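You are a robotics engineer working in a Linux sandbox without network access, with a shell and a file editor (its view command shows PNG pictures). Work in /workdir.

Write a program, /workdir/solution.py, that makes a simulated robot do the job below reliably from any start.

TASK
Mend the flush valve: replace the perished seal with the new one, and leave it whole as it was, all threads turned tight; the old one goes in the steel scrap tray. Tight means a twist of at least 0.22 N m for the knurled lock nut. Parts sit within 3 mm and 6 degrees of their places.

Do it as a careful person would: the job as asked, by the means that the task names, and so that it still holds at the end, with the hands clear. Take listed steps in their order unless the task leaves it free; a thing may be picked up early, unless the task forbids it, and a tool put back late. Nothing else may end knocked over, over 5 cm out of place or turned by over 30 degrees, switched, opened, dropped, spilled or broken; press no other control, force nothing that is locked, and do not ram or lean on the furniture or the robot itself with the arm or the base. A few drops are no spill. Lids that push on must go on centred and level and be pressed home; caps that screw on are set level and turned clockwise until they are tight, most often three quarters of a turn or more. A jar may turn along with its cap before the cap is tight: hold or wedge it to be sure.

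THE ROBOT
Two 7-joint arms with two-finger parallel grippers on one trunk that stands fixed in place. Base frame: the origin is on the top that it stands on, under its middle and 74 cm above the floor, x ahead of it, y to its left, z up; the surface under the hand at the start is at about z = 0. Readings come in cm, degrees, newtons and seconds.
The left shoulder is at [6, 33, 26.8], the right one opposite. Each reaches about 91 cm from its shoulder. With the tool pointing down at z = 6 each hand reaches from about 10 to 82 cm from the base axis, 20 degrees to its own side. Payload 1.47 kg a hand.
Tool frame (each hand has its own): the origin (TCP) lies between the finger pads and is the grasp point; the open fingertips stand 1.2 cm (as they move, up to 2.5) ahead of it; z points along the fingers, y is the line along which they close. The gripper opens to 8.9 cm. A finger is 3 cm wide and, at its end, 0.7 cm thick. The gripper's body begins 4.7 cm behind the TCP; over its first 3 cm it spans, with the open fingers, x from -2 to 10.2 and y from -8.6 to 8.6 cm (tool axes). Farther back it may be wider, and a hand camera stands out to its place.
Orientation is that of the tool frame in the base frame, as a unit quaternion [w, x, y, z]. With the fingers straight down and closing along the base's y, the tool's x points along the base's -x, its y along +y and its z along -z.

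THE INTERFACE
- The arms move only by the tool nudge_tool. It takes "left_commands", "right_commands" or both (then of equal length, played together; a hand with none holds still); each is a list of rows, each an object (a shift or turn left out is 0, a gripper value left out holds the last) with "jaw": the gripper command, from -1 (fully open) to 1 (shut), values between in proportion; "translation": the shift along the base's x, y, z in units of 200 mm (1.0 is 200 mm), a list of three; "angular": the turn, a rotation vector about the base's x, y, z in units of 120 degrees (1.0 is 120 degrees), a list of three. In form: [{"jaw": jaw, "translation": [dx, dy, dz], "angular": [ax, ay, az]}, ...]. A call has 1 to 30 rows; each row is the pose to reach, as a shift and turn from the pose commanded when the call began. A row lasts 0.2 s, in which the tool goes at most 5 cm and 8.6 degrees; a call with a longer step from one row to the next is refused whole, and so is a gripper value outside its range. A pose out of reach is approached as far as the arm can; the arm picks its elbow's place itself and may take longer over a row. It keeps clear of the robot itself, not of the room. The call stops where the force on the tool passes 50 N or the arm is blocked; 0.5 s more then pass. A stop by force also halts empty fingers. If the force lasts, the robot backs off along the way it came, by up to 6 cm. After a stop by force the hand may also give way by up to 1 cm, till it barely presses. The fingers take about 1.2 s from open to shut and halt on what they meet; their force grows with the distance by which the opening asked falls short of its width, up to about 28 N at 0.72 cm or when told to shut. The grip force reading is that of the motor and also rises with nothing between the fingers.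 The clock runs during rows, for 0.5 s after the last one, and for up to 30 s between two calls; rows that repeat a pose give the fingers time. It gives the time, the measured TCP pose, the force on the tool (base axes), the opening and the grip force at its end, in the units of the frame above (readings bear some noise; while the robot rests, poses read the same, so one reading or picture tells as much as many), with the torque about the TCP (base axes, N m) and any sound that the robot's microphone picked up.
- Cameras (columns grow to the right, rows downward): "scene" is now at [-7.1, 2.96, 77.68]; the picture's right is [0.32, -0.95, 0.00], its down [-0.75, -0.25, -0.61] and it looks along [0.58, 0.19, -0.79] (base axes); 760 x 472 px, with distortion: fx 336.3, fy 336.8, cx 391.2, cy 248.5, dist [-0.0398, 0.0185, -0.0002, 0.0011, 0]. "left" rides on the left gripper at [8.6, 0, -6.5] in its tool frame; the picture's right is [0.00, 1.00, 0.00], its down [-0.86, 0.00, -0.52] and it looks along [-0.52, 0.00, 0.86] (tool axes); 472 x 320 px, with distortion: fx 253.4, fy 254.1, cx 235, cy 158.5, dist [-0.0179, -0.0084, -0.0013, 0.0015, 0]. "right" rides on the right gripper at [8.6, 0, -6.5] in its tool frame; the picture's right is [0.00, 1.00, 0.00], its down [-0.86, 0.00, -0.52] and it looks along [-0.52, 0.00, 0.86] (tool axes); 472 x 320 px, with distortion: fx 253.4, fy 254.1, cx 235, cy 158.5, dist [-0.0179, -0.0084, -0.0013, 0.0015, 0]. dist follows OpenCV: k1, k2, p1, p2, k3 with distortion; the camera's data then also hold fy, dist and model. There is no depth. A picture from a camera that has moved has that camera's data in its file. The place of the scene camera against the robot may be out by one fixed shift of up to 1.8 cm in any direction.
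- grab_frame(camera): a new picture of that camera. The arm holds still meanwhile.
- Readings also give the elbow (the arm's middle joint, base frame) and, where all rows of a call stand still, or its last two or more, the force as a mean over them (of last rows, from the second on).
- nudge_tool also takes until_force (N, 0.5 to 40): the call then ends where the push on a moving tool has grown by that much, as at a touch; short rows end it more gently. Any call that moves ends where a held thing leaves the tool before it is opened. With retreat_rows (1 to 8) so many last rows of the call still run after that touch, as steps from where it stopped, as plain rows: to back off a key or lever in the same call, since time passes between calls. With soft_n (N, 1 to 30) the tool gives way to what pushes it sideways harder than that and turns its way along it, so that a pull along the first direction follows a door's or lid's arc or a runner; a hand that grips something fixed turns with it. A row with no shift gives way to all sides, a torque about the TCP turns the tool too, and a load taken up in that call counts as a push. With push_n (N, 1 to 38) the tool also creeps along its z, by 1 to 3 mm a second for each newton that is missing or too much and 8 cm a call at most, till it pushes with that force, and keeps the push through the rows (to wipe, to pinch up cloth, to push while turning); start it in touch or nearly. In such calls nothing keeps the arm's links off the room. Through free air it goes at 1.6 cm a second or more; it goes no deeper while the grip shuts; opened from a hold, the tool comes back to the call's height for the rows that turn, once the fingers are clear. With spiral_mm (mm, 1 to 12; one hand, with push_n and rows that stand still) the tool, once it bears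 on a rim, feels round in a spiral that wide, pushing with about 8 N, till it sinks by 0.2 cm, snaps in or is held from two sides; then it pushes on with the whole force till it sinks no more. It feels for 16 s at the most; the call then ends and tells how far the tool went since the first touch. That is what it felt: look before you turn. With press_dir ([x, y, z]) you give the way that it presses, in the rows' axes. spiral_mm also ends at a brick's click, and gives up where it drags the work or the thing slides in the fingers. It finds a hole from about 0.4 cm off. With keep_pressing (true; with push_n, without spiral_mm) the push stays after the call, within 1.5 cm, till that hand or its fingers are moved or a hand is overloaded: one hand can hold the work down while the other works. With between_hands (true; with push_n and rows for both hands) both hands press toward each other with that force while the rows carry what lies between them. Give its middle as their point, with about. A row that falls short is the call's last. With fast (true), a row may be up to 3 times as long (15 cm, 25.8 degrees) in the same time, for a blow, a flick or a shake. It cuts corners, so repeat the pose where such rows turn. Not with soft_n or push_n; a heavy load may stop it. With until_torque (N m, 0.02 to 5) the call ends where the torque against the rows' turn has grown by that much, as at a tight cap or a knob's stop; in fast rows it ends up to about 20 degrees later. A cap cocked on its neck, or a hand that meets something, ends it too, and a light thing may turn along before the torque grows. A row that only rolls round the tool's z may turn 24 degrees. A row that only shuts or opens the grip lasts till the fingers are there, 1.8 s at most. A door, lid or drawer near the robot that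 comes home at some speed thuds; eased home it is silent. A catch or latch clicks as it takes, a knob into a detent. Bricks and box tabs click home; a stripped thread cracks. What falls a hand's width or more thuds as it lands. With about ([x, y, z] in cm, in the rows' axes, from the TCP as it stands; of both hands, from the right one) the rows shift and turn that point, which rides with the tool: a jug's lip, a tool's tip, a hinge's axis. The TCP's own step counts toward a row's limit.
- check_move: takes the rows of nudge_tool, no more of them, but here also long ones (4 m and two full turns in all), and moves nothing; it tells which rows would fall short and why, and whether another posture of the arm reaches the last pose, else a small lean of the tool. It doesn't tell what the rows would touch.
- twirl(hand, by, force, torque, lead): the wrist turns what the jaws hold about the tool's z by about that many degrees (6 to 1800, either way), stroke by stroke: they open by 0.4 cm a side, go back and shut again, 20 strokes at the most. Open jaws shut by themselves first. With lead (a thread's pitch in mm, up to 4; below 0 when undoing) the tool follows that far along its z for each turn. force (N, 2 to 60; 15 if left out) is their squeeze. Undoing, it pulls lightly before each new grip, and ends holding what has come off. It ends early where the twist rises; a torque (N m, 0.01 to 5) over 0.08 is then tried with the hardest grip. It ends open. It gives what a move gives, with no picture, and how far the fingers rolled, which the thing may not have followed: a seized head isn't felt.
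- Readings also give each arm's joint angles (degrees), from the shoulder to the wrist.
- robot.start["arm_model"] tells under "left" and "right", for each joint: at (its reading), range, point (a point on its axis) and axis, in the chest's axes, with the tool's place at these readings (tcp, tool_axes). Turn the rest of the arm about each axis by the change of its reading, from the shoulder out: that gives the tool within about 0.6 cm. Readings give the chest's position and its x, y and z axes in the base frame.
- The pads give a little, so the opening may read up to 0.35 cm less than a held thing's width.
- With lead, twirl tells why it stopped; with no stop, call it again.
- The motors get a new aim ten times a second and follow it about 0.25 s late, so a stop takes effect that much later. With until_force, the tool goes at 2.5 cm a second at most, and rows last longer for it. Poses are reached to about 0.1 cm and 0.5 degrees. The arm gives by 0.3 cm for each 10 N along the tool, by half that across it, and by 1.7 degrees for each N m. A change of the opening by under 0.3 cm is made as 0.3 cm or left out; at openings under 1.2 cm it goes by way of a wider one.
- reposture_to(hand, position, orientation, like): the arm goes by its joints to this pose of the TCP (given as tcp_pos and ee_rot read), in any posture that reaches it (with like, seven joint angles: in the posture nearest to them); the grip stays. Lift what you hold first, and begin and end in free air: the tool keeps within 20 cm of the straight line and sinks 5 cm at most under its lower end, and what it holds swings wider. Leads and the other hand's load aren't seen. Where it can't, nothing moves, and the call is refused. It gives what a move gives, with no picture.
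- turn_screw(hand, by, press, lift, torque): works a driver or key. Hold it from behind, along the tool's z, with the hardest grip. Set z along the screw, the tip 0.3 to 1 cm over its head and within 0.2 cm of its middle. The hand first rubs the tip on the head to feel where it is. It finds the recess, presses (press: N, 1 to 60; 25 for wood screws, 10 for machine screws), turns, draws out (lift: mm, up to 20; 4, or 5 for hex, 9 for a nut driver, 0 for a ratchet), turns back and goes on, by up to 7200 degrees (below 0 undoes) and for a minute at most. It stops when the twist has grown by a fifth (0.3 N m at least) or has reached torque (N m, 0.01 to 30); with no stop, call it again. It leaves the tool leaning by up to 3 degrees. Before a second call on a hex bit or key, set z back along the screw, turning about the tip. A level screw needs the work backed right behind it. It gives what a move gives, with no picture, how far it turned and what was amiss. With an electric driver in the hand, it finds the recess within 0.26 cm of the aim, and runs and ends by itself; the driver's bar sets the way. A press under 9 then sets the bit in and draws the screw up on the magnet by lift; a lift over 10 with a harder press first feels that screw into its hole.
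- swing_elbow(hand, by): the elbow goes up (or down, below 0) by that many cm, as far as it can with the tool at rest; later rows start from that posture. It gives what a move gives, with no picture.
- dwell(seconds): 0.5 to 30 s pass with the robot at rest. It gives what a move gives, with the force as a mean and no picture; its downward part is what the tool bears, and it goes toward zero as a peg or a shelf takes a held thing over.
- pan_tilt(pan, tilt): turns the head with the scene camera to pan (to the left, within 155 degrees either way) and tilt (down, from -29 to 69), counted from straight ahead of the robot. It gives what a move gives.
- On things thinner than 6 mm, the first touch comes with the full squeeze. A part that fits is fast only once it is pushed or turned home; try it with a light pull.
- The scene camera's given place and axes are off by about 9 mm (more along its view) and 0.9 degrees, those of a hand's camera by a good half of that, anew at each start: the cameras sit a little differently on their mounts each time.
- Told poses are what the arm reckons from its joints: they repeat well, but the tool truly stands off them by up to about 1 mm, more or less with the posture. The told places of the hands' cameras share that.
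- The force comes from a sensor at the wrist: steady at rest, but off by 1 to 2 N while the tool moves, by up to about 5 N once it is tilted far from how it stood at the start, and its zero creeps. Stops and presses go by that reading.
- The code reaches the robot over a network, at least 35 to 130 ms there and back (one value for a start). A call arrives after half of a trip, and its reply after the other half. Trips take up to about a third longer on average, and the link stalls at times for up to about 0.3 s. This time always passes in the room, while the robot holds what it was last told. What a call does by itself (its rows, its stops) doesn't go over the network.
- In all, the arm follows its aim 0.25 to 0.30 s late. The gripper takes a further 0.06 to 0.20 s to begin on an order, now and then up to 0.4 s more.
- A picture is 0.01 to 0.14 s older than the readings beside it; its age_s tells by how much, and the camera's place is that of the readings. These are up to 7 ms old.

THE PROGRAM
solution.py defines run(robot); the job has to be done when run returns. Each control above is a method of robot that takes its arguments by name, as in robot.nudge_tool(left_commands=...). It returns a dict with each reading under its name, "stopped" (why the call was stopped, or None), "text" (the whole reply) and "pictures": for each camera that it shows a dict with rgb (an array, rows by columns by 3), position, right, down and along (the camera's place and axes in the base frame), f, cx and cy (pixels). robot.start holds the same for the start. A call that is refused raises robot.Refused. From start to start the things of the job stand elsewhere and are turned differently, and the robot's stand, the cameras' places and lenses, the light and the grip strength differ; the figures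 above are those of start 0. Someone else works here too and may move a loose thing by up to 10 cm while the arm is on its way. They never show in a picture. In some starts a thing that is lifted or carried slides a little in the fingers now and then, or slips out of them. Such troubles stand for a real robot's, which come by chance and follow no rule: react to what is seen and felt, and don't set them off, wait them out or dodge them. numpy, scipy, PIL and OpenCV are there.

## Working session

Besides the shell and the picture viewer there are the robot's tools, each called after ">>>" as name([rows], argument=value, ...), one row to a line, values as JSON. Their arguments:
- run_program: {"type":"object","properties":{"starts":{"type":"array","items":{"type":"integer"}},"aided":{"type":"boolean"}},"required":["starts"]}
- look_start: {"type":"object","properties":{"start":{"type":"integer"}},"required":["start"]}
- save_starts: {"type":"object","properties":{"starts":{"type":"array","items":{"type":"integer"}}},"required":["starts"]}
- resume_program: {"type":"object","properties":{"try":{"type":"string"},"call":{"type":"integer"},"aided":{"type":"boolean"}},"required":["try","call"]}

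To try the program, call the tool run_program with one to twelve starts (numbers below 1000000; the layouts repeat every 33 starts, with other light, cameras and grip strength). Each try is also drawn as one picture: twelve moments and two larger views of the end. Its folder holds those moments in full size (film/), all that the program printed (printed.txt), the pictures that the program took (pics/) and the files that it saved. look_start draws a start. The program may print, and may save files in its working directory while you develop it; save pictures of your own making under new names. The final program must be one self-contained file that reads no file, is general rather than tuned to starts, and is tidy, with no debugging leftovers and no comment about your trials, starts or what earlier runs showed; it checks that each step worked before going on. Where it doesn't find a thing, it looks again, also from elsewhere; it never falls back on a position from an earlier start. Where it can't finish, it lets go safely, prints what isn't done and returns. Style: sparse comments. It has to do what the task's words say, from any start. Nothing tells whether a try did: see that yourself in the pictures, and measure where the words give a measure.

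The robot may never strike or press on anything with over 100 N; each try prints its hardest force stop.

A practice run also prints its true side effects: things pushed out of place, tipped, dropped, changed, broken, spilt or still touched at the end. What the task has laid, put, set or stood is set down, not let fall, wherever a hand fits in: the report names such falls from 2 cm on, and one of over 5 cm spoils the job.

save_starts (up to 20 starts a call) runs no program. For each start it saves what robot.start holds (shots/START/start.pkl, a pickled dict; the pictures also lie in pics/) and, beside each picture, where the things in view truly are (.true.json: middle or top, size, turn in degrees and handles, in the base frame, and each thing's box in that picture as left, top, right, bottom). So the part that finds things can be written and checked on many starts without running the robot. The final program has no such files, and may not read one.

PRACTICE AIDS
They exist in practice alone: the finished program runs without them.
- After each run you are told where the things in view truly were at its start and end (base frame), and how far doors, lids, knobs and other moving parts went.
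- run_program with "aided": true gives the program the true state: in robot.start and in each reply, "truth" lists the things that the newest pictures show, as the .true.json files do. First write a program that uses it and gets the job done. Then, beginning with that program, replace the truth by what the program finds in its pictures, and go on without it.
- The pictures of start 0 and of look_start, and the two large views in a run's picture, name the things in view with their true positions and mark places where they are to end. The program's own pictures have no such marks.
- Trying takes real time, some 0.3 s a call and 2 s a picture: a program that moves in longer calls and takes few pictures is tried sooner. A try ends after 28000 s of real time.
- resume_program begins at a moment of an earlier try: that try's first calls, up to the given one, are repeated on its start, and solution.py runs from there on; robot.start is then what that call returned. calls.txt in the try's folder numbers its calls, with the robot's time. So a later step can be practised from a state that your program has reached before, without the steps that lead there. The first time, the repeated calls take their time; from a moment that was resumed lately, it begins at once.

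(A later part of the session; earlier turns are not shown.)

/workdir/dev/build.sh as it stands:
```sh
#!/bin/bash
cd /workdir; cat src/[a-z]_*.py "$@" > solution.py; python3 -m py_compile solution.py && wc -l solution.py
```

```bash
cd /workdir && cat src/h_job.py
```

```text
LEAD = 0.15 / 360
ROLL_SPREAD = 4.7
TIGHT, TWIST_AIM = 0.22, 0.34
DETOUR = 100.0
SLANTS = (30.0, 40.0, 50.0, 65.0, 78.0, 90.0, 102.0, 115.0, 128.0, 140.0, 150.0)
PROBES = np.array([(0, 0), (1, 0), (-1, 0), (0, 1), (0, -1), (2, 0), (-2, 0), (1.3, 1.3), (-1.3, 1.3), (-1.3, -1.3),
                   (1.3, -1.3), (3, 0), (-3, 0)]) * 0.12


class Job(Seeker):
    def __init__(self, robot):
        super().__init__(robot)
        self.nut = Part("lock nut", NUT, 3.3, 1.45, (90.0,))
        self.housing = Part("housing", HOUSING, 5.77, 9.75, (90.0, 76.0, 64.0))
        self.tube = Part("overflow tube", TUBE, 2.39, 7.25, (90.0, 76.0, 64.0))
        self.old = Part("perished seal", OLD_SEAL, 4.68, 0.71, (50.0,))
        # The float may slide along a tube that has fallen over.
        self.tube.guises += [[(2.2, -4.5, -4.0, None), (1.2, -4.0, z, "pale"), (2.15, z, z + 3.6, "blue"),
                              (1.2, z + 3.6, 4.5, "pale")] for z in np.arange(-3.3, 0.3, 0.7)]
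        self.nut_on_rim = Part("lock nut", [(1.67, 0.0, 3.3, None)], 3.3, 1.8, (50.0,))
        self.stack = [self.old, self.tube, self.housing, self.nut]
        self.reserved, self.missed, self.discarded = None, [], False
        self.rest, self.unwound, self.off_centre = np.zeros(3), 0.0, 0.0

    def enlist(self, part, seated):
        (self.stack if seated else self.things).append(part)
        self.restack()

    def unlist(self, part):
        self.stack = [p for p in self.stack if p is not part]
        self.things = [t for t in self.things if t is not part]
        self.restack()

    def restack(self):
        shown = self.stack[self.stack.index(self.housing):] if self.housing in self.stack else self.stack
        # Under the tube too little of a seal shows to tell its colour.
        self.valve.shape = BASE + [(*c[:3], None) if part.thin and self.tube in shown else c
                                   for part in shown for c in part.seated]

    def underfoot(self, thing):
        return [thing, self.board] if thing.on_peg else [thing]

    def looks(self, thing):
        """Groups of (height, behind, aside, pitch) to look down at a thing from; a load mustn't hide it."""
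        if self.load in (self.housing, self.tube):
            return [[(ROD_TOP + 2.2 + self.load.hold, 0.0, aside, 90.0) for aside in (-10.0, 10.0)]]
        z = thing.top + 5.5
        return [[(z, 0.0, 0.0, 90.0)], [(z + 2, 3.0, 0.0, 72.0)], [(z + 10, 0.0, 0.0, 90.0)]]

    def part_ways(self, part, thing, bottom, azimuths=AROUND, alone=False):
        """Ways to look down at a thing, tilt the hand, go down to the part's place and lift it clear."""
        skip, ways = self.underfoot(thing), []
        for group in self.looks(thing):
            for look, *stance in group:
                keys = [(at(thing.place, look), *stance)]
                keys += [(at(thing.place, z), part.behind, 0.0, part.pitch)
                         for z in (look, bottom + part.hold, ROD_TOP + 1.8 + part.hold)]
                ways += self.ways(keys, azimuths, part.spread, skip, alone)
            if ways:
                break
        return sorted(ways, key=lambda way: way.cost)

    def tray_ways(self, alone=False):
        keys = [(at(self.tray.place, 17.0), 7.0, 0.0, 60.0)]
        keys += [(at(self.tray.place, z), self.old.behind, 0.0, self.old.pitch) for z in (9.0, 1.4 + self.old.hold)]
        ways = self.ways(keys, AROUND, self.old.spread, [self.tray], alone)
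        for way in ways:
            way.cost += 5 * abs(np.cos(np.radians(way.azimuth - self.tray.yaw)))
        return sorted(ways, key=lambda way: way.cost)

    def rolling_ways(self, alone=False):
        """Ways down to the nut, those first that leave the hand most room to roll there."""
        keys = [(at(self.valve.place, z), 0.0, 0.0, 90.0) for z in (ROD_TOP + 5.5, self.nut.seat + self.nut.hold)]
        ways = self.ways(keys, AROUND[::2], ROLL_SPREAD, [self.valve], alone)
        if not ways:
            return []
        postures = np.array([way.postures[-1] for way in ways])
        rooms = sum(self.roll_room(postures, sign, ROLL_SPREAD, [self.valve], alone) for sign in (-1, 1))
        for way, room in zip(ways, rooms):
            way.cost = 0.3 * way.cost + 8000 / (room + 1)
        return sorted((way for way, room in zip(ways, rooms) if room >= 40), key=lambda way: way.cost)

    def high_ways(self):
        azimuths = [way.azimuth for way in self.rolling_ways()[:4]]
        return self.ways([(at(self.valve.place, 29.0), 0.0, 0.0, 90.0)], azimuths, self.opening())

    def choose_grasp(self, part, thing, alone=False):
        """Settles on the pitch that suits the part where it is and at the valve; gives the ways to it."""
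        options, bottom = [], part.seat if thing is self.valve else part.bottom
        flush = part.thin and thing is part and not part.on_peg
        for pitch in part.pitches:
            part.grasp(pitch, flush)
            onward = ways = self.part_ways(part, thing, bottom, alone=alone)
            if thing is not self.valve and len(part.pitches) > 1:
                onward = self.part_ways(part, self.valve, part.seat)
            cost = (ways[0].cost + onward[0].cost) / 2 + 0.6 * (90 - pitch) if ways and onward else np.inf
            options.append((cost, pitch, ways))
        cost, pitch, ways = min(options, key=lambda option: option[0])
        part.grasp(pitch, flush)
        return ways if cost < np.inf else []

    def outlook(self, alone):
        """This hand's best ways to the old seal, the new one, the tray, the housing and the nut."""
        ways = [self.choose_grasp(self.old, self.valve, alone), self.choose_grasp(self.spare, self.spare, alone),
                self.tray_ways(alone), self.choose_grasp(self.housing, self.valve, alone)]
        rolling = all(ways) and self.rolling_ways(alone)
        return [w[0] for w in ways] + rolling[:8] if rolling else None

    def choose_arm(self):
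        self.board.place = self.spare.place
        self.things = [self.valve, self.spare, self.board, self.tray]
        plans = []
        for self.hand in HANDS:
            ways = self.outlook(True)
            if ways:
                plans.append((sum(way.cost for way in ways[:5]), self.hand, ways))
        for _, worker, ways in sorted(plans, key=lambda plan: plan[0]):
            arm = self.arms[worker]
            self.reserved = arm.spheres(np.vstack([way.postures for way in ways[:4]]), 6.0).reshape(-1, 4)
            between = [np.linspace(ways[0].postures[0], way.postures[0], 6) for way in ways[1:3]]
            swept = arm.spheres(np.vstack([way.postures[::3] for way in ways] + between), 6.0)[:, 5:].reshape(-1, 4)
            self.hand = HANDS[1 - HANDS.index(worker)]
            self.park(swept)
            self.hand = worker
            if self.outlook(False):
                return
        raise Failed("neither arm has a clear way to the valve, the new seal and the tray")

    def park(self, swept):
        postures = np.vstack([self.posture(), self.high_postures(90.0, AROUND[::4])])
        gap, overhang = self.clearance(postures, self.opening())
        spheres = self.arms[self.hand].spheres(postures, self.opening())[:, 9:]
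        distance = np.array([sphere_gap(s, swept) for s in spheres])
        cost = np.abs(postures - postures[0]).max(1) / 40 - np.minimum(distance, 30) + 0.3 * np.maximum(overhang, 0)
        for i in np.argsort(cost):
            if i == 0 or (gap[i] > 2 and overhang[i] <= max(overhang[0], 16) and self.travel(postures[i])):
                return

    def stand_over(self, thing, plan):
        """Takes the first pose of a planned way and follows the thing till it is seen under the hand."""
        for _ in range(6):
            aim, way = thing.place, self.enter(plan())
            thing.cornered = way is None
            if thing.cornered:
                raise Setback(f"no clear way to the {thing.name}")
            trusted, thing.just_found = thing.just_found, False
            if self.locate(thing) or trusted:
                if norm(thing.place - aim) < 1.5:
                    return way.azimuth
            elif isinstance(thing, Part):
                raise Setback(f"the {thing.name} isn't where it was left")
            else:
                self.search(thing)
            self.chart()
        raise Setback(f"the {thing.name} doesn't stay in one place")

    def stand_over_part(self, part, thing, bottom):
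        def plan():
            first = part.azimuth or 0.0
            ways = self.part_ways(part, thing, bottom, first + AROUND)
            keep_turn = part.azimuth is not None and part in (self.housing, self.tube)
            return sorted(ways, key=lambda way: way.cost + 40 * (keep_turn and way.azimuth != first))

        return self.stand_over(thing, plan)

    def lower(self, z, step=1.0):
        """Goes down to height z; tells whether it met something on the way."""
        last = np.inf
        for _ in range(6):
            if not self.go_to_height(z, step=step, until_force=3.0):
                return False
            if self.aim[2] < z + 0.75 or self.aim[2] > last - 0.15:
                break
            last = self.aim[2]
        return True

    def touch_down(self, part, level):
        """Lowers the held part onto a surface; gives how far above the expected height it met something."""
        z = level + max(part.hold, finger_depth(part.width, part.pitch))
        self.go_to_height(z + 3.2)
        self.rest = self.read("force")
        touched = self.lower(z - 0.5, 0.4) or self.lower(z - 1.5, 0.4)
        return self.position()[2] - z if touched else np.inf

    def bear(self, push=0.0):
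        """The shift after which the hand pushes straight down with this force."""
        return self.give(self.read("force") - self.rest - push * UP)

    def roll(self, angle, rate=24.0, start=0.0, lead=0.0, before=(), **options):
        count = int(np.clip(np.ceil(abs(angle) / rate), 1, 27))
        rows = [(start + lead * turned * UP, turned * UP, None) for turned in np.linspace(0, angle, count + 1)[1:]]
        return self.rows(list(before) + rows, **options)

    def stroke(self, angle, rate, push, **options):
        """Turns the nut along its thread under a push that keeps the loose valve from turning with it."""
        azimuth, down, sign = azimuth_of(self.axes()), self.bear(push), np.sign(angle)
        stopped = self.roll(angle, rate, down, LEAD, [(down / 2, 0, None), (down, 0, None)], **options)
        self.unwound += sign * ((sign * (azimuth_of(self.axes()) - azimuth) + 5) % 360 - 5)
        return stopped

    def long_stroke(self, angle, rate=24.0, push=10.0, **options):
        """The sideways force after the first bit of the turn shows how far off centre the pads hold the nut."""
        first, forward = np.sign(angle) * min(abs(angle), 72.0), heading(azimuth_of(self.axes()))
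        if self.stroke(first, rate, push, **options):
            return True
        sweep, yielded = forward - turn(first * UP) @ forward, self.give(at(self.read("force") - self.rest, 0))
        self.off_centre += np.clip(0.6 * yielded @ sweep / max(sweep @ sweep, 1.0), -0.08, 0.08)
        self.off_centre = np.clip(self.off_centre, -0.25, 0.25)
        return abs(angle - first) > 5 and self.stroke(angle - first, rate, push, **options)

    def free_roll(self, sign):
        return self.roll_room(self.posture()[None], sign, ROLL_SPREAD, [self.valve])[0]

    def measure_valve(self):
        """Views from all round the valve show how the hand's camera sits, and then where the valve stands."""
        mount = self.mounts[self.hand]
        for attempt in range(4):
            mount[:] = 0
            self.stand_over(self.valve, self.high_ways)
            self.stand_over(self.valve, self.rolling_ways)
            views, places = [], []
            for leg in range(3):
                self.roll(self.free_roll(1) if leg == 0 else -self.free_roll(-1) / (3 - leg))
                views.append(self.look())
                self.room.carve(views[-1], self.valve)
                if self.locate(self.valve, views[-1]):
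                    places.append(self.valve.place)
            if len(places) == 3 and np.ptp(places, axis=0).max() < 3.0:
                self.valve.place, sharpness = calibrate(views, self.valve.shape, np.mean(places, 0))
                if sharpness > 0.82 - 0.04 * attempt and np.abs(mount).max() < 2.5:
                    return self.chart()
        raise Failed("the valve can't be measured")

    def follow_valve(self):
        """Measures the valve again; a small change is mostly the picture's own error."""
        known = self.valve.place
        found = self.locate(self.valve)
        if norm(self.valve.place - known) < 0.2:
            self.valve.place = 0.65 * known + 0.35 * self.valve.place
        return found

    def nut_height(self):
        return self.nut.seat + self.nut.hold + np.clip(LEAD * self.unwound, 0, 0.93)

    def shut_on(self, part):
        self.grip(0)
        return -(0.5 if part.flush else 0.3) < self.opening() - part.width < 0.3

    def regrip(self, sign):
        """Opens, rolls back as far as there is room, and shuts on the nut again."""
        ease = self.bear()
        self.roll(-sign * self.free_roll(-sign), start=ease, before=[(ease, 0, None), (ease, 0, ROLL_SPREAD)])
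        if self.free_roll(sign) >= 40 and self.follow_valve() and norm(self.valve.place - self.aim[:2]) < 0.9:
            azimuth = azimuth_of(self.axes())
            self.move(at(self.valve.place, self.nut_height()) + self.off_centre * heading(azimuth), hand_axes(azimuth))
            self.rest = self.read("force")
            if self.shut_on(self.nut):
                return
        self.grip(self.nut.spread)
        self.go_to_height(ROD_TOP + 5.5)
        self.reach_nut(sign)

    def on_thread(self):
        """Pulls the nut a little: while it is on the thread, the valve's weight hangs on it."""
        self.rows([(self.bear(), 0, None)])
        z = self.aim[2]
        for pull in (0.15, 0.3, 0.5, 1.0):
            self.go_to_height(z + pull)
            if self.push() - self.rest[2] < -1.5:
                self.go_to_height(z, step=0.3)
                return True
        return False

    def reach_nut(self, sign):
        for _ in range(4):
            known = self.valve.place
            self.stand_over(self.valve, self.rolling_ways)
            if norm(self.valve.place - known) < 0.2:
                self.valve.place = known
            self.move(at(self.valve.place, ROD_TOP + 3.5), width=ROLL_SPREAD + 0.5)
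            if not self.lower(self.nut_height()):
                self.roll(-sign * self.free_roll(-sign), before=[(0, 0, ROLL_SPREAD)])
                self.rest = self.read("force")
                if self.shut_on(self.nut):
                    return
            self.grip(self.nut.spread + 1)
            self.go_to_height(ROD_TOP + 5.5)
        raise Setback("the lock nut can't be gripped")

    def unscrew(self):
        self.reach_nut(1)
< truncated lines 294-440 >
... - 90) + 3 * abs(lane) - 8 * min(rooms.max(), 8), way, shift
                        break

    def sweep_out(self, part, pose, slack):
        """Tells whether the part was pushed toward open table."""
        for _, way, shift in self.untried(self.sweeps(part, pose, slack))[:8]:
            self.grip(0)
            if not self.travel(way.postures[0]):
                continue
            above, self.rest = self.aim, self.read("force")
            self.missed.append(way.postures[-1])
            if not self.lower(above[2] - 13) and self.lower(above[2] - 15, 0.25) and self.aim[2] < above[2] - 13.6:
                self.rows([((self.bear()[2] + 0.1) * UP, 0, None)])
                self.move(self.aim + shift, step=0.5, until_force=8.0)
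                self.move(self.aim - 0.1 * shift + 0.3 * UP)
                self.go_to_height(30.0)
                return True
            self.move(above)
        return False

    def pick_up(self, part, poses, floor=0.0):
        """Takes a part that lies, leans or stands in a tight place, so that it can be stood on a free spot."""
        rising = part.spheres_at(poses[0]) + np.arange(16)[:, None, None] * np.append(UP, 0)
        for slack in (0.0, SLACK):
            if sphere_gap(rising, MAST).min() > -0.8 and self.grasp_aslant(part, poses, floor, slack):
                return
            if self.sweep_out(part, poses[0], slack):
                raise Setback(f"the {part.name} had to be pushed to where there is more room")
        raise Setback(f"the {part.name} lies where the hand can't take it")

    def recover(self, part, attempt):
        """Finds a part that has gone astray and makes it ready to be taken; tells whether it needs taking."""
        # Small parts are easily mistaken, so a doubtful match counts only once the rod has been tried.
        least = 0.72 if part.length < 2 and part not in self.stack else 0.58
        if part in self.stack:
            part.place = self.valve.place
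        self.unlist(part)
        if self.opening() < part.spread - 0.3:
            self.grip(part.spread)
        self.go_to_height(max(self.aim[2], 30.0))
        self.grip(8.9)
        pose, guise = self.hunt(part, least)
        if part is self.old and self.discarded and (pose is None or self.in_tray(pose)):
            return False
        if pose is None:
            # What shows nowhere on the table has most likely slid back down the rod.
            self.enlist(part, True)
            return True
        if part is self.old and self.in_tray(pose) and (attempt > 2 or pose[3:].any()):
            return False
        poses = [pose]
        if part.length < 2 and pose[3:].any():
            # Both faces of a flat part look alike.
            poses.append(end_for_end(pose))
            poses = [p for p in poses if lean_axes(p)[:, 2] @ (UP + 0.8 * part.facing) > -0.3]
            pose = poses[0]
        part.place, part.azimuth = pose[:2], None
        tilt, bottom = norm(pose[3:]), pose[2] - part.length / 2
        on_rod = norm(pose[:2] - self.valve.place) < 1.2 and tilt < 15
        levels = [0.0, PEG_SEAT] if part is self.spare else [0.0]
        part.shape = standing(part.seated, next((z for z in levels if abs(bottom - z) < 0.35), bottom))
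        if on_rod and (abs(bottom - part.seat) < 0.8 or part is self.nut):
            self.enlist(part, True)
        elif tilt < 8 and not (on_rod or part.cornered) and self.choose_grasp(part, part):
            part.just_found = True
            self.enlist(part, False)
        else:
            self.pick_up(part, poses, body_of(guise)[2] + part.length / 2 + 0.3 if part is self.tube else 0.0)
        return True

    def stand_on_rim(self, nut):
        """Gives the held nut the first half of a turn over, and notes which way its lower face then looks."""
        self.set_aside(nut)
        self.unlist(nut)
        wheel = self.nut_on_rim
        wheel.place = nut.place
        self.pick_up(wheel, [poses_at(nut.place, nut.length / 2, 90 * heading(a)[:2]) for a in AROUND[::2]])
        self.set_aside(wheel)
        self.unlist(wheel)
        nut.place, nut.facing = wheel.place, heading(wheel.azimuth) * np.sign(90 - wheel.pitch)

    def let_go(self, height):
        """Eases the push off, opens and rises to the height."""
        part, self.load = self.load, None
        ease = np.clip(self.bear(0.5)[2], 0, 0.6) * UP
        self.rows([(ease, 0, None), (ease, 0, part.width + 1.3)] + [(ease, 0, None)] * 3)
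        if self.opening() < part.width + 0.6:
            self.grip(part.width + 1.6)
        self.go_to_height(height)

    def free_spots(self, part):
        room = self.room
        good = room.bare > part.radius + 3.0
        places, cost = room.cells[good], 1.5 * np.maximum(10 - room.bare[good], 0)
        cost += np.maximum(norm(places - self.valve.place), 17)
        for thing in self.things:
            spare = norm(places - thing.place) - thing.radius - part.radius
            cost += np.where(spare < 4.5, 1e3, 2 * np.maximum(9 - spare, 0))
        tried = []
        for place in places[np.argsort(cost)][:(cost < 1e3).sum()]:
            spot = Thing("free spot", standing(part.seated), place)
            if all(norm(place - p) > 4 for p in tried) and spot.gap(self.reserved).min() > 3.5:
                tried.append(place)
                yield spot

    def can_take_from(self, part, spot):
        twin, load, self.load = copy.copy(part), self.load, None
        twin.place, twin.shape = spot.place, spot.shape
        ways = self.choose_grasp(twin, twin)
        self.load = load
        return bool(ways)

    def set_down_ways(self, part, wanted):
        options = []
        for count, spot in zip(range(80), self.free_spots(part)):
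            lowest = max(part.hold, finger_depth(part.width, part.pitch))
            keys = [(at(spot.place, z), part.behind, 0.0, part.pitch) for z in (ROD_TOP + 1.8 + part.hold, lowest)]
            if part.onward:
                keys.append((at(spot.place, lowest + 0.3), part.behind, 0.0, part.onward))
            ways = self.ways(keys, AROUND[::2], part.spread)
            if ways and (part.onward or part.pitch in part.pitches or self.can_take_from(part, spot)):
                options.append((ways[0].cost + 0.4 * count, ways[0]))
            if len(options) >= wanted:
                break
        return [option[1] for option in sorted(options, key=lambda option: option[0])]

    def set_aside(self, part):
        for count, way in enumerate(self.set_down_ways(part, 8)):
            if not self.travel(way.postures[0]):
                continue
            carry = self.aim
            if self.touch_down(part, 0.0) < (1.2 if count == 0 else 3.0):
                part.place = (self.position() + part.behind * heading(way.azimuth))[:2]
                part.shape = standing(part.seated)
                part.azimuth_at_valve, part.azimuth = part.azimuth, way.azimuth
                self.enlist(part, False)
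                return self.let_go(part.top + 5.5)
            self.move(carry)
        raise Failed(f"no free spot for the {part.name}")

    def outline_in_tray(self, part, view):
        shape = part.guises[0]
        pose = view.snap(shape, poses_at(self.tray.place, TRAY_FLOOR + part.length / 2), 2.0)
        return fit_edges([view], shape, pose, [0, 1], (3, 2))[1]

    def discard(self, part):
        for _ in range(4):
            azimuth = self.stand_over(self.tray, self.tray_ways)
            lookout, above = self.aims[self.hand], at(self.tray.place, 8.0) - part.behind * heading(azimuth)
            self.move(above, hand_axes(azimuth, part.pitch))
            if self.touch_down(part, TRAY_FLOOR) < 0.9:
                self.let_go(8.0)
                part.place, self.discarded = self.tray.place, True
                self.move(*lookout)
                if self.outline_in_tray(part, self.look()) < 0.6:
                    raise Setback("the perished seal isn't seen in the tray")
                return
            self.move(at(above, 12.0))
        raise Setback("the perished seal can't be laid in the tray")

    def thread_on(self, part, azimuth, bottom, slack):
        """Lowers the held part over the rod, feeling round where it catches: "rests", "caught" or "sinks"."""
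        axes, forward = hand_axes(azimuth, part.pitch), heading(azimuth)
        centre = at(self.valve.place, 0) - part.behind * forward
        height, goal = ROD_TOP + 1.8 + part.hold, bottom + part.hold
        self.move(at(centre, height + 0.5), axes)
        self.rest = self.read("force")
        outcome = "caught"
        for along, across in PROBES:
            self.move(at(centre + along * forward + across * np.cross(UP, forward), height), axes)
            stages = ((ROD_TOP - 0.8 + part.hold, 0.3), (goal + 3.6, 1.0), (goal - 0.6, 0.35))
            if not any(self.lower(z, step) for z, step in stages if goal - 0.6 <= z < self.aim[2]):
                outcome = "sinks"
                break
            if self.position()[2] < goal + slack:
                return "rests"
            height = self.position()[2] + 0.4
        self.go_to_height(ROD_TOP + 2.5 + part.hold)
        return outcome

    def turn_as_taken(self, part, azimuth):
        """Turns the hand so that the part goes back the way round that it was, if there is room; gives the azimuth."""
        keys = [(at(self.valve.place, z + part.hold), part.behind, 0.0, part.pitch) for z in (ROD_TOP + 5.0, part.seat)]
        ways = self.ways(keys, [part.azimuth], part.spread, [self.valve])
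        if not ways:
            return azimuth
        if not self.enter(ways):
            part.azimuth = None
            raise Setback("no clear way to the valve")
        return part.azimuth

    def refit(self, part):
        part.azimuth = part.azimuth_at_valve
        for attempt in range(2):
            known = self.valve.place
            azimuth = self.stand_over_part(part, self.valve, part.seat)
            if attempt == 0 and norm(self.valve.place - known) < 0.3:
                self.valve.place = known
            if part.azimuth not in (None, azimuth) and not part.thin:
                azimuth = self.turn_as_taken(part, azimuth)
            if self.thread_on(part, azimuth, part.seat, 1.4) == "rests":
                self.let_go(ROD_TOP + 5.5)
                self.enlist(part, True)
                self.move(at(self.valve.place, ROD_TOP + 5.5), hand_axes(azimuth))
                if not self.locate(self.valve):
                    raise Setback(f"the {part.name} isn't seen in its place")
                return
        raise Setback(f"the {part.name} doesn't go over the rod")

    def tighten(self):
        """Twists in small steps under a firm push; gives the best twist."""
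        zero, best, height = self.read("moment")[2], 0.0, self.position()[2]
        down, room = self.bear(18.0), self.free_roll(-1)
        self.rows([(down / 2, 0, None), (down, 0, None)])
        for step in range(int(min(room, 56) / 4)):
            self.roll(-4.0, 2.0, 0.6 * self.bear(18.0))
            best = max(best, self.read("moment")[2] - zero)
            if best >= TWIST_AIM or (step > 4 and best < 0.08) or self.position()[2] < height - 0.7:
                break
        return best

    def screw_on(self, part):
        known = self.valve.place
        azimuth = self.stand_over(self.valve, self.rolling_ways)
        if norm(self.valve.place - known) < 0.3:
            self.valve.place = known
        outcome = self.thread_on(part, azimuth, part.seat + 0.9, 0.45)
        if outcome == "sinks":
            self.stand_on_rim(part)
            raise Setback("the thread doesn't take the lock nut this way up")
        if outcome == "caught":
            raise Setback("the lock nut doesn't go onto the rod")
        self.load = None
        self.enlist(part, True)
        self.unwound, best = 0.93 / LEAD, 0.0
        for _ in range(120):
            angle = self.free_roll(-1)
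            # A stop takes effect late, so the last turn is slow.
            rate, push = (24.0, 10.0) if self.unwound - angle > 300 else (6.0, 12.0)
            if self.long_stroke(-angle, rate, push, until_torque=0.15):
                self.regrip(-1)
                best = max(best, self.tighten())
            if best >= TWIST_AIM or self.unwound < -360 * 4:
                break
            self.regrip(-1)
        ease = self.bear()
        self.rows([(ease, 0, None), (ease, 0, part.spread)])
        self.go_to_height(ROD_TOP + 5.5)
        self.unwound = max(self.unwound, 0.0)
        if best < TIGHT:
            raise Setback("the lock nut isn't tight")
        if self.unwound > 360 * 2.5:
            raise Setback("the lock nut binds before it is down")

    def shift(self, part, put):
        """Takes a part and puts it where it belongs; after a setback it is found, stood up and taken afresh."""
        problem = None
        for attempt in range(9):
            try:
                if problem and not self.load and not self.recover(part, attempt):
                    return None
                if self.load and put != self.set_aside:
                    self.set_aside(part)
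                if not self.load:
                    self.take(part)
                return put(part)
            except Setback as setback:
                problem = setback
                print("Trying again:", problem)
        raise problem

    def prepare(self):
        self.survey()
        self.choose_arm()
        self.face(self.valve.place)
        self.measure_valve()

    def withdraw(self):
        """Sets down what the hand holds, opens it and takes it up out of the way."""
        try:
            if self.load:
                self.set_aside(self.load)
        except Failed:
            if self.load:
                self.lower(self.load.hold - 1.0)
        self.load = None
        if self.read("grip_force") > 5:
            self.rows([(0, 0, min(self.opening() + 2.0, 8.9))])
        self.go_to_height(max(self.aim[2], 30.0))

    def mend(self):
        """Gives the steps that are left undone."""
        steps = [(f"take off the {part.name}", part, self.set_aside) for part in (self.nut, self.housing, self.tube)]
        steps += [("lay the perished seal in the scrap tray", self.old, self.discard)]
        steps += [(f"put on the {part.name}", part, self.refit) for part in (self.spare, self.tube, self.housing)]
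        steps += [("screw the lock nut on tight", self.nut, self.screw_on)]
        try:
            self.prepare()
            while steps:
                self.shift(*steps[0][1:])
                steps.pop(0)
        except (Failed, self.robot.Refused) as problem:
            print("Stopped:", problem)
        with contextlib.suppress(Failed, self.robot.Refused):
            self.withdraw()
        return [step[0] for step in steps]


def run(robot):
    undone = Job(robot).mend()
    print("Not done: " + "; ".join(undone) if undone else "The seal is replaced and the lock nut is tight.")
```

```bash
cd /workdir && sed -n 290,445p src/h_job.py
```

```text
        raise Setback("the lock nut can't be gripped")

    def unscrew(self):
        self.reach_nut(1)
        for _ in range(120):
            if self.unwound < 45:
                self.stroke(min(self.free_roll(1), 50.0), 6.0, 18.0)
            self.long_stroke(self.free_roll(1))
            if self.unwound > 360 * 4 and not self.on_thread():
                return self.lift(self.nut)
            if self.unwound > 360 * 14:
                break
            self.regrip(1)
        raise Failed("the lock nut doesn't come off")

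    def lift(self, part, height=None):
        bottom, height = self.aim[2], height or ROD_TOP + 1.8 + part.hold
        self.unlist(part)
        self.load, part.place = part, self.aim[:2]
        if self.go_to_height(height, step=2.5) or self.position()[2] < height - 1.0:
            self.lower(bottom)
            self.let_go(height)
            raise Setback(f"the {part.name} doesn't come up")

    def close_in(self, part, z):
        """Goes down round the part and shuts; flush fingers first feel for the surface under it."""
        self.rest = self.read("force")
        touched = self.lower(z + 1.0)
        if not touched:
            touched = self.lower(z - 0.8 * part.flush, 0.25 if part.flush else 1.0)
        if self.position()[2] > z + 0.8:
            return False
        if touched:
            advance = (tip_ahead(part.width) - tip_ahead(self.opening())) * -self.axes()[2, 2]
            self.rows([((self.bear()[2] + advance) * UP, 0, None)])
        if self.shut_on(part):
            return True
        self.grip(part.spread)
        return False

    def take(self, part):
        if part is self.nut and part in self.stack:
            return self.unscrew()
        for _ in range(2):
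            thing, bottom = (self.valve, part.seat) if part in self.stack else (part, part.bottom)
            self.choose_grasp(part, thing)
            part.azimuth = azimuth = self.stand_over_part(part, thing, bottom)
            if thing.on_peg:
                self.board.place = part.place
            look = self.position()[2]
            place = thing.place - part.behind * heading(azimuth)[:2]
            self.move(at(place, look - 1.5), hand_axes(azimuth, part.pitch), part.spread)
            if abs(self.opening() - part.spread) > 0.4:
                self.grip(part.spread)
            self.move(at(place, look - 2.0))
            if self.close_in(part, bottom + part.hold):
                return self.lift(part)
            self.missed.append(self.posture())
            self.go_to_height(look)
        part.cornered = True
        raise Setback(f"the {part.name} can't be gripped")

    def slants(self, part, pose, floor, spread, slack):
        """Yields (cost, way, TCP, held): held is a copy of the part with the grasp set for standing it up, or a
        stand-in for the part as it lies. The fingers stay above the part's own height floor."""
        tilt, upright = norm(pose[3:]), lean_axes(pose)
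        toward = np.degrees(np.arctan2(pose[4], pose[3])) - 90
        sides = [(toward, -tilt), (toward + 180, tilt)] if tilt > 8 else [(a, 0.0) for a in AROUND[::2]]
        banks = (0.0, -20.0, 20.0) if tilt > 50 else (0.0,)
        skip = self.underfoot(part) + [self.valve] * bool(norm(pose[:2] - self.valve.place) < 2.5)
        skip += [self.board] * bool(slack)
        body = hand_spheres(part.width)[:-4]
        for (azimuth, change), pitch, bank in itertools.product(sides, SLANTS, banks):
            held, forward, spin = copy.copy(part), heading(azimuth), turn(bank * upright[:, 2])
            held.grasp(pitch + change, part.thin)
            hold = max(held.hold, floor + finger_depth(part.width, held.pitch)) if floor else held.hold
            point = pose[:3] + spin @ upright @ ((hold - part.length / 2) * UP - held.behind * forward)
            lowest = finger_depth(part.width, pitch) + spread / 2 * np.sin(np.radians(abs(bank))) - 0.02 * abs(bank)
            point[2] = max(point[2], lowest + 0.15 * (not part.thin))
            keys = [(at(point, z), 0.0, 0.0, pitch) for z in (point[2] + 16.0, point[2])]
            for way in self.ways(keys, [azimuth], spread, skip, spin=spin, slack=slack)[:1]:
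                cost, offset = way.cost + 0.12 * abs(pitch - 90) + 0.5 * abs(bank), (point - pose[:3]) @ spin
                held.hold, held.behind = offset @ upright[:, 2] + part.length / 2, -offset @ upright @ forward
                held.onward = 190.0 - held.pitch if part is self.nut_on_rim else None
                if held.pitch < 190 and hold + (body[:, :3] @ hand_axes(0.0, held.pitch)[2] - body[:, 3]).min() > 0:
                    yield cost + 0.12 * abs(held.pitch - 90), way, point, held
                if abs(tilt - 90) < 15 and part is not self.nut_on_rim:
                    size = np.hypot(part.radius, part.length / 2)
                    lying = Part(part.name, [(size, 0.0, 2 * part.radius, None)], part.width, part.radius, (pitch,))
                    lying.hold, lying.behind = part.radius + offset[2], -offset @ forward
                    lying.onward = 140.0 if change < 0 else 60.0
                    yield cost + DETOUR, way, point, lying

    def grasp_aslant(self, part, poses, floor, slack):
        """Tells whether the part is now held; one that can't be stood up as it lies is first laid elsewhere."""
        spread = part.spread + 0.6 - 1.3 * slack
        options = self.untried(option for pose in poses for option in self.slants(part, pose, floor, spread, slack))
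        direct, moving = [o for o in options if o[0] < DETOUR], [o for o in options if o[0] >= DETOUR]
        for _, way, point, held in direct[:10] + moving[:6]:
            self.load = held
            spots = self.set_down_ways(held, 1)
            self.load = None
            if not (spots and self.travel(way.postures[0])):
                continue
            self.grip(spread)
            self.go_to_height(point[2] + (16.0 if slack else 2 * part.radius + 4))
            if not self.close_in(held, point[2]):
                self.missed.append(way.postures[-1])
                raise Setback(f"the {part.name} can't be gripped")
            if held.seated is part.seated:
                vars(part).update(vars(held), azimuth=part.azimuth_at_valve)
                self.lift(part, point[2] + 16.0)
                return True
            self.lift(held, point[2] + 16.0)
            self.set_aside(held)
            self.unlist(held)
            part.place = held.place
            raise Setback(f"the {part.name} had to be laid where there is more room")
        return False

    def untried(self, options):
        """Sorts (cost, way, ...) options; those like a missed one come late, those missed twice not at all."""
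        counted = [(sum(np.abs(o[1].postures[-1] - q)[:6].max() < 20 for q in self.missed), o) for o in options]
        return [o for misses, o in sorted(counted, key=lambda c: c[1][0] + 40 * c[0]) if misses < 2]

    def room_round(self, spheres):
        gaps = [thing.gap(spheres, 0.0) for thing in self.things]
        gaps += [self.room.gap(spheres), -self.room.beyond(spheres) - spheres[..., 3]]
        return np.minimum(np.min(gaps, (0, -1)), sphere_gap(spheres, self.footings()))

    def sweeps(self, part, pose, slack):
        """Yields (cost, way, shift): ways for the shut fingertips to go down behind the part and push it clear."""
        spheres, arm = part.spheres_at(pose), self.arms[self.hand]
        offsets = spheres[:, :3] - pose[:3]
        for along, across in zip(heading(AROUND[::2]), heading(AROUND[::2] + 90)):
            rooms = self.room_round(spheres + np.arange(8)[:, None, None] * np.append(along, 0))
            rooms = rooms[np.minimum.accumulate(rooms) > min(rooms[0], 1.0) - 0.5]
            if rooms.max() < rooms[0] + 1.5:
                continue
            shift, lanes = (rooms.argmax() + 1) * along, np.ptp(offsets @ across) * np.array([-0.35, 0, 0.35])
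            for lane, pitch in itertools.product(np.unique(lanes.round()), (50.0, 70.0, 90.0, 110.0, 130.0)):
                chords = (spheres[:, 3] + 2.2) ** 2 - (offsets @ across - lane) ** 2
                back = (offsets @ along - np.sqrt(np.abs(chords)))[chords > 0].min()
                tip = at(pose[:3] + lane * across + back * along, 0.0)
                if self.room_round(np.linspace([*tip, 1.0], [*(tip + shift), 1.0], 5)) < -slack:
                    continue
                behind, depth = tip_ahead(0.0) * np.cos(np.radians(pitch)), finger_depth(0.0, pitch)
                keys = [(point + depth * UP, behind, 0.0, pitch) for point in (tip + 14 * UP, tip, tip + shift)]
                for way in self.ways(keys, AROUND[::2], 0.0, slack=slack):
                    if sphere_gap(arm.spheres(way.postures[:5], 0.0), spheres).min() > -slack / 2:
                        yield way.cost + 0.2 * abs(pitch - 90) + 3 * abs(lane) - 8 * min(rooms.max(), 8), way, shift
                        break

    def sweep_out(self, part, pose, slack):
        """Tells whether the part was pushed toward open table."""
        for _, way, shift in self.untried(self.sweeps(part, pose, slack))[:8]:
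```

```bash
cd /workdir && cat src/e_rig.py
```

```text
# Clearances count from safety margins, of which this much may be used up in tight places.
LEAST_GAP = -0.7
# The wrist feels what the hand meets, so as a last resort the hand's margin is this much smaller.
SLACK = 0.9


def sphere_gap(a, b):
    """Least gap from any sphere of a (..., m, 4) to any of b (..., n, 4)."""
    square = (a[..., :3] ** 2).sum(-1)[..., None] + (b[..., :3] ** 2).sum(-1)[..., None, :] \
        - 2 * a[..., :3] @ np.swapaxes(b[..., :3], -1, -2)
    return (np.sqrt(np.maximum(square, 0)) - a[..., 3, None] - b[..., None, :, 3]).min((-1, -2))


class Way:
    """A checked run of hand poses at one azimuth, with the postures that the arm will take."""

    def __init__(self, azimuth, postures, cost):
        self.azimuth, self.postures, self.cost = azimuth, postures, cost


class Rig:
    """Readings, pictures, straight moves and planned travel of both arms."""

    def __init__(self, robot):
        self.robot, self.state = robot, dict(robot.start)
        self.arms = {hand: Kinematics(robot.start, hand) for hand in HANDS}
        self.palettes = {camera: Palette() for camera in HANDS + ("scene",)}
        self.mounts = {camera: np.zeros(6) for camera in self.palettes}
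        self.room, self.things = Room(), []
        self.hand, self.load = "left", None
        self.aims = {hand: (self.position(hand), self.axes(hand)) for hand in HANDS}
        self.random = np.random.default_rng(0)

    def call(self, control, **arguments):
        reply = getattr(self.robot, control)(**arguments)
        self.state.update(reply)
        return reply

    def read(self, name, hand=None):
        return np.array(self.state[f"{hand or self.hand}_{name}"], float)

    def position(self, hand=None):
        return self.read("tcp_pos", hand)

    def axes(self, hand=None):
        return from_quat(self.read("ee_rot", hand))

    def posture(self, hand=None):
        return self.read("joint angles", hand)

    def opening(self, hand=None):
        return float(self.read("opening", hand))

    def push(self):
        return self.read("force")[2]

    def give(self, force):
        return self.arms[self.hand].give(self.posture()) @ force

    @property
    def aim(self):
        return self.aims[self.hand][0]

    def note_aim(self, position, axes, stopped):
        """Rows count from the commanded pose, which is the one asked for unless the arm didn't get there."""
        yielded = self.give(self.read("force")) * (not stopped)
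        if stopped or norm(self.position() - position) > 0.3 + 1.3 * norm(yielded) \
                or norm(turn_between(axes, self.axes())) > 3.5:
            position, axes = self.position() - yielded * (norm(self.read("force")) > 5), self.axes()
        self.aims[self.hand] = position, axes

    def body(self, hand):
        return self.arms[hand].spheres(self.posture(hand), self.opening(hand))

    def other(self):
        return HANDS[1 - HANDS.index(self.hand)]

    def view(self, camera, picture):
        spheres = [MAST[:-2]] + [self.body(hand)[:len(LINKS) if hand == camera else None] for hand in HANDS]
        hulls = []
        if camera != "scene":
            hulls = finger_hulls(self.opening(camera))
            if self.load and camera == self.hand:
                hulls += self.load.hulls()
            hulls = [self.position(camera) + hull @ self.axes(camera).T for hull in hulls]
        return View(picture, self.palettes[camera], self.mounts[camera], np.vstack(spheres), hulls)

    def look(self, camera=None):
        camera = camera or self.hand
        return self.view(camera, self.call("grab_frame", camera=camera)["pictures"][camera])

    def rows(self, rows, **options):
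        """Plays (shift, turn, opening or None) rows; tells whether the call was stopped."""
        commands = []
        for shift, rotation, width in rows:
            commands.append({"translation": (np.ones(3) * shift / 20).tolist(),
                             "angular": (np.ones(3) * rotation / 120).tolist()})
            if width is not None:
                commands[-1]["jaw"] = float(np.clip(1 - 2 * width / 8.9, -1, 1))
        stopped = bool(self.call("nudge_tool", **{self.hand + "_commands": commands}, **options)["stopped"])
        self.note_aim(self.aim + rows[-1][0], turn(np.ones(3) * rows[-1][1]) @ self.aims[self.hand][1], stopped)
        self.check_load()
        return stopped

    def grip(self, width):
        self.rows([(0, 0, width)])

    def move(self, position, axes=None, width=None, step=4.0, **options):
        shift = position - self.aim
        rotation = np.zeros(3) if axes is None else turn_between(self.aims[self.hand][1], axes)
        count = int(np.clip(np.ceil(max(norm(shift) / step, norm(rotation) / 8.0)), 1, 30))
        return self.rows([(shift * k / count, rotation * k / count, width) for k in range(1, count + 1)], **options)

    def go_to_height(self, z, **options):
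        return self.move(at(self.aim, z), **options)

    def clearance(self, q, opening, skip=(), alone=False, slack=0.0):
        """For each posture the least room to spare, and how far the arm stands out over the table's edge."""
        arm = self.arms[self.hand]
        spheres = arm.spheres(q, opening)
        moving, outer = spheres[..., 5:, :], spheres[..., 17:, :]
        lowest = (moving[..., :-4, 2] - moving[..., :-4, 3]).min(-1)
        spheres[..., len(LINKS):, 3] -= slack
        if self.load:
            p, r = arm.pose(q)
            held = self.load.spheres()
            centres = p[..., None, :] + held[:, :3] @ np.swapaxes(r, -1, -2)
            held = np.concatenate([centres, np.broadcast_to(held[:, 3:], centres.shape[:-1] + (1,))], -1)
            moving, outer = np.concatenate([moving, held], -2), np.concatenate([outer, held], -2)
        overhang = (self.room.beyond(moving) + moving[..., 3]).max(-1)
        gaps = [8 * lowest, 28 - overhang, self.room.gap(moving[..., 3:, :]).min(-1) - 1.0,
                np.minimum(q - arm.low, arm.high - q).min(-1) - 4,
                sphere_gap(moving, MAST) - 1.2, sphere_gap(outer, spheres[..., :9, :]) - 0.8,
                sphere_gap(moving, self.body(self.other())[:5 if alone else None]) - 3.0]
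        gaps += [thing.gap(moving).min(-1) - 0.8 for thing in self.things if thing not in skip]
        return np.min(gaps, 0), overhang

    def reach(self, points, axes):
        """Postures for the poses, with the elbow upright and swung to either side: (pose numbers, postures)."""
        arm = self.arms[self.hand]
        wrist = points - 24.7 * axes[..., 2] - arm.shoulder
        seeds = np.tile([0.0, -10, 0, 110, 0, 80, 0], (len(points), 1))
        seeds[:, 0] = arm.side * np.degrees(np.arctan2(wrist[:, 1], wrist[:, 0]))
        seeds[:, 6] = turn_between(np.swapaxes(axes, 1, 2), np.swapaxes(arm.pose(seeds)[1], 1, 2))[:, 2] * arm.side
        upright = arm.solve(seeds, points, axes, 14, swivel=0.0)[0]
        swung = np.vstack([upright + [-s, 0, s, 0, 0, 0, 0] for s in (0, -35, 35)])
        q, good = arm.solve(swung, np.tile(points, (3, 1)), np.tile(axes, (3, 1, 1)), 12)
        q[:, 6] = wrap(q[:, 6])
        return np.flatnonzero(good) % len(points), q[good]

    def ways(self, keys, azimuths, opening, skip=(), alone=False, spin=np.eye(3), slack=0.0):
        """Ways through keys of (point, distance behind it, distance aside, pitch), cheapest first."""
        arm, azimuths = self.arms[self.hand], np.asarray(azimuths, float)
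        keys = np.array([[*point, *rest] for point, *rest in keys])
        steps = [keys[0]]
        for a, b in zip(keys, keys[1:]):
            count = int(np.ceil(max(norm(b[:5] - a[:5]) / 4.5, abs(b[5] - a[5]) / 12, 1)))
            steps += list(np.linspace(a, b, count + 1)[1:])

        def poses(step):
            points = step[:3] - step[3] * heading(azimuths) + step[4] * heading(azimuths + 90)
            return points, spin @ hand_axes(azimuths, step[5])

        index, q = self.reach(*poses(steps[0])) if len(azimuths) else ([], None)
        if not len(index):
            return []
        azimuths, postures, good = azimuths[index], [q], np.ones(len(q), bool)
        for step in steps[1:]:
            q, reached = arm.solve(q, *poses(step), 6)
            good &= reached & (np.abs(q - postures[-1]).max(1) < 35) & (q[:, 3] > 25)
            postures.append(q)
        postures = np.stack(postures, 1)
        gap, overhang = self.clearance(postures, opening, skip, alone, slack * (np.arange(len(steps)) > 0)[:, None])
        gap = gap.min(1)
        cost = 6 * (4 - np.minimum(gap, 4)) + 30 * (gap < 0) + 0.25 * np.maximum(overhang.max(1) - 8, 0) \
            + np.abs(postures[:, 0] - self.posture()).max(1) / 50 + np.abs(postures[:, 0, 2]) / 20
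        return [Way(azimuths[i], postures[i], cost[i]) for i in np.argsort(cost) if good[i] and gap[i] > LEAST_GAP]

    def roll_room(self, q, sign, opening, skip, alone=False):
        """How far the hand can roll about the vertical from each of the postures q."""
        arm, postures, good = self.arms[self.hand], [q], [np.ones(len(q), bool)]
        p, r = arm.pose(q)
        while good[-1].any():
            angle = sign * 10.0 * len(postures)
            q, reached = arm.solve(q, p, turn(angle * UP) @ r, 3)
            postures.append(q)
            # The arm may leave more of the roll to its last joint than this solution does.
            wrist = 0.4 * q[:, 6] + 0.6 * (postures[0][:, 6] - angle * arm.side)
            swing = np.abs(q - postures[0])[:, :6].max(1)
            good.append(good[-1] & reached & (wrist * sign * arm.side > -170) & (swing < 45))
        postures, good = np.array(postures), np.array(good)
        gap = np.full(good.shape, -np.inf)
        gap[good] = self.clearance(postures[good], opening, skip, alone)[0]
        ample, bare = (10.0 * (np.argmax(gap < np.minimum(least, gap[0] - 0.05), 0) - 1) for least in (0, LEAST_GAP))
        return np.where(ample < 60, bare, ample)

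    def waypoints(self, ends):
        """Postures above the two ends, and others strewn between those."""
        arm, raised, levels = self.arms[self.hand], ends, []
        points, axes = arm.pose(ends)
        for z in (14, 20, 27, 35, 42, 50):
            lifted, good = arm.solve(raised, np.maximum(points, [-1e3, -1e3, z]), axes, 15)
            raised = np.where(good[:, None], lifted, raised)
            levels.append(raised)
        pairs = np.array(levels)[self.random.integers(0, len(levels), 500)]
        strewn = pairs[:, 0] + self.random.uniform(0, 1, (500, 1)) * (pairs[:, 1] - pairs[:, 0])
        strewn += self.random.normal(0, [16, 16, 16, 16, 12, 12, 35], strewn.shape)
        return np.vstack([np.unique(np.vstack(levels).round(), axis=0), strewn])

    def route(self, goal):
        """The quickest chain of straight joint moves that keeps clear, or None."""
        arm, opening = self.arms[self.hand], self.opening()
        ends = np.array([self.posture(), goal])
        needed = min(self.clearance(ends, opening)[0].min() - 0.15, 1.5)
        flattest = max(arm.pose(ends)[1][:, 2, 2].max() + 0.15, -0.5)

        def passable(a, b):
            line = np.linspace(a, b, int(np.abs(b - a).max() / 3) + 2)
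            p, r = arm.pose(line)
            if p[:, 2].min() < min(p[0, 2], p[-1, 2]) - 3 or r[:, 2, 2].max() > flattest:
                return False
            return self.clearance(line, opening)[0].min() >= needed

        if passable(*ends):
            return [goal]
        nodes = self.waypoints(ends)
        usable = (self.clearance(nodes, opening)[0] > needed + 0.1) & (arm.pose(nodes)[1][:, 2, 2] < flattest - 0.1)
        nodes = np.vstack([ends, nodes[usable][:90]])
        apart = np.abs(nodes[:, None] - nodes)
        cost = 40 + apart.max(-1) + 0.1 * apart.sum(-1)
        cost[0, 1] = cost[1, 0] = 0
        checked = set()
        for _ in range(1200):
            before = csgraph.dijkstra(cost, indices=1, return_predecessors=True)[1]
            if before[0] < 0:
                return None
            path = [0]
            while path[-1] != 1:
                path.append(before[path[-1]])
            for i, k in sorted(set(zip(path, path[1:])) - checked):
                if not passable(nodes[i], nodes[k]):
                    cost[i, k] = cost[k, i] = 0
                    break
                checked.add((i, k))
            else:
                return list(nodes[path[1:]])
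        return None

    def travel(self, goal):
        """Goes to a posture by the joints; tells whether it got there."""
        arm, route = self.arms[self.hand], self.route(goal)
        if route is None:
            return False
        while route:
            start = self.posture()
            p = arm.pose(np.linspace(start, route[0], 9))[0]
            if norm(p - np.linspace(p[0], p[-1], 9)).max() > 17:
                route.insert(0, (start + route[0]) / 2)
                continue
            q = route.pop(0)
            if np.abs(q - start).max() < 0.5:
                continue
            p, r = arm.pose(q)
            try:
                reply = self.call("reposture_to", hand=self.hand, position=p.tolist(), orientation=to_quat(r),
                                  like=q.tolist())
            except self.robot.Refused:
                if np.abs(q - start).max() < 20:
                    return False
                route[:0] = [(start + q) / 2, q]
                continue
            self.note_aim(p, r, bool(reply["stopped"]))
            self.check_load()
            if reply["stopped"] or norm(self.position() - p) > 1.0:
                return False
        return True

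    def enter(self, ways):
        for way in ways[:6]:
            if self.travel(way.postures[0]):
                return way
        return None

    def check_load(self):
        if self.load and self.opening() < self.load.width - 0.7:
            part, self.load = self.load, None
            part.place = self.position()[:2]
            raise Setback(f"the {part.name} slipped out of the fingers")
```

```bash
cd /workdir && dev/build.sh dev/log.py && grep -n "^DROP\|^FORCE\|^REPLAY\|^UPTO" solution.py
```

```text
2259 solution.py
2075:REPLAY = None
2076:DROP = {'lock':0.4,'housing':0.5,'overflow':0.6,'new':0.6,'perished':0.4,'most':2,'seed':11}
2077:UPTO = None
2078:FORCE = False
```

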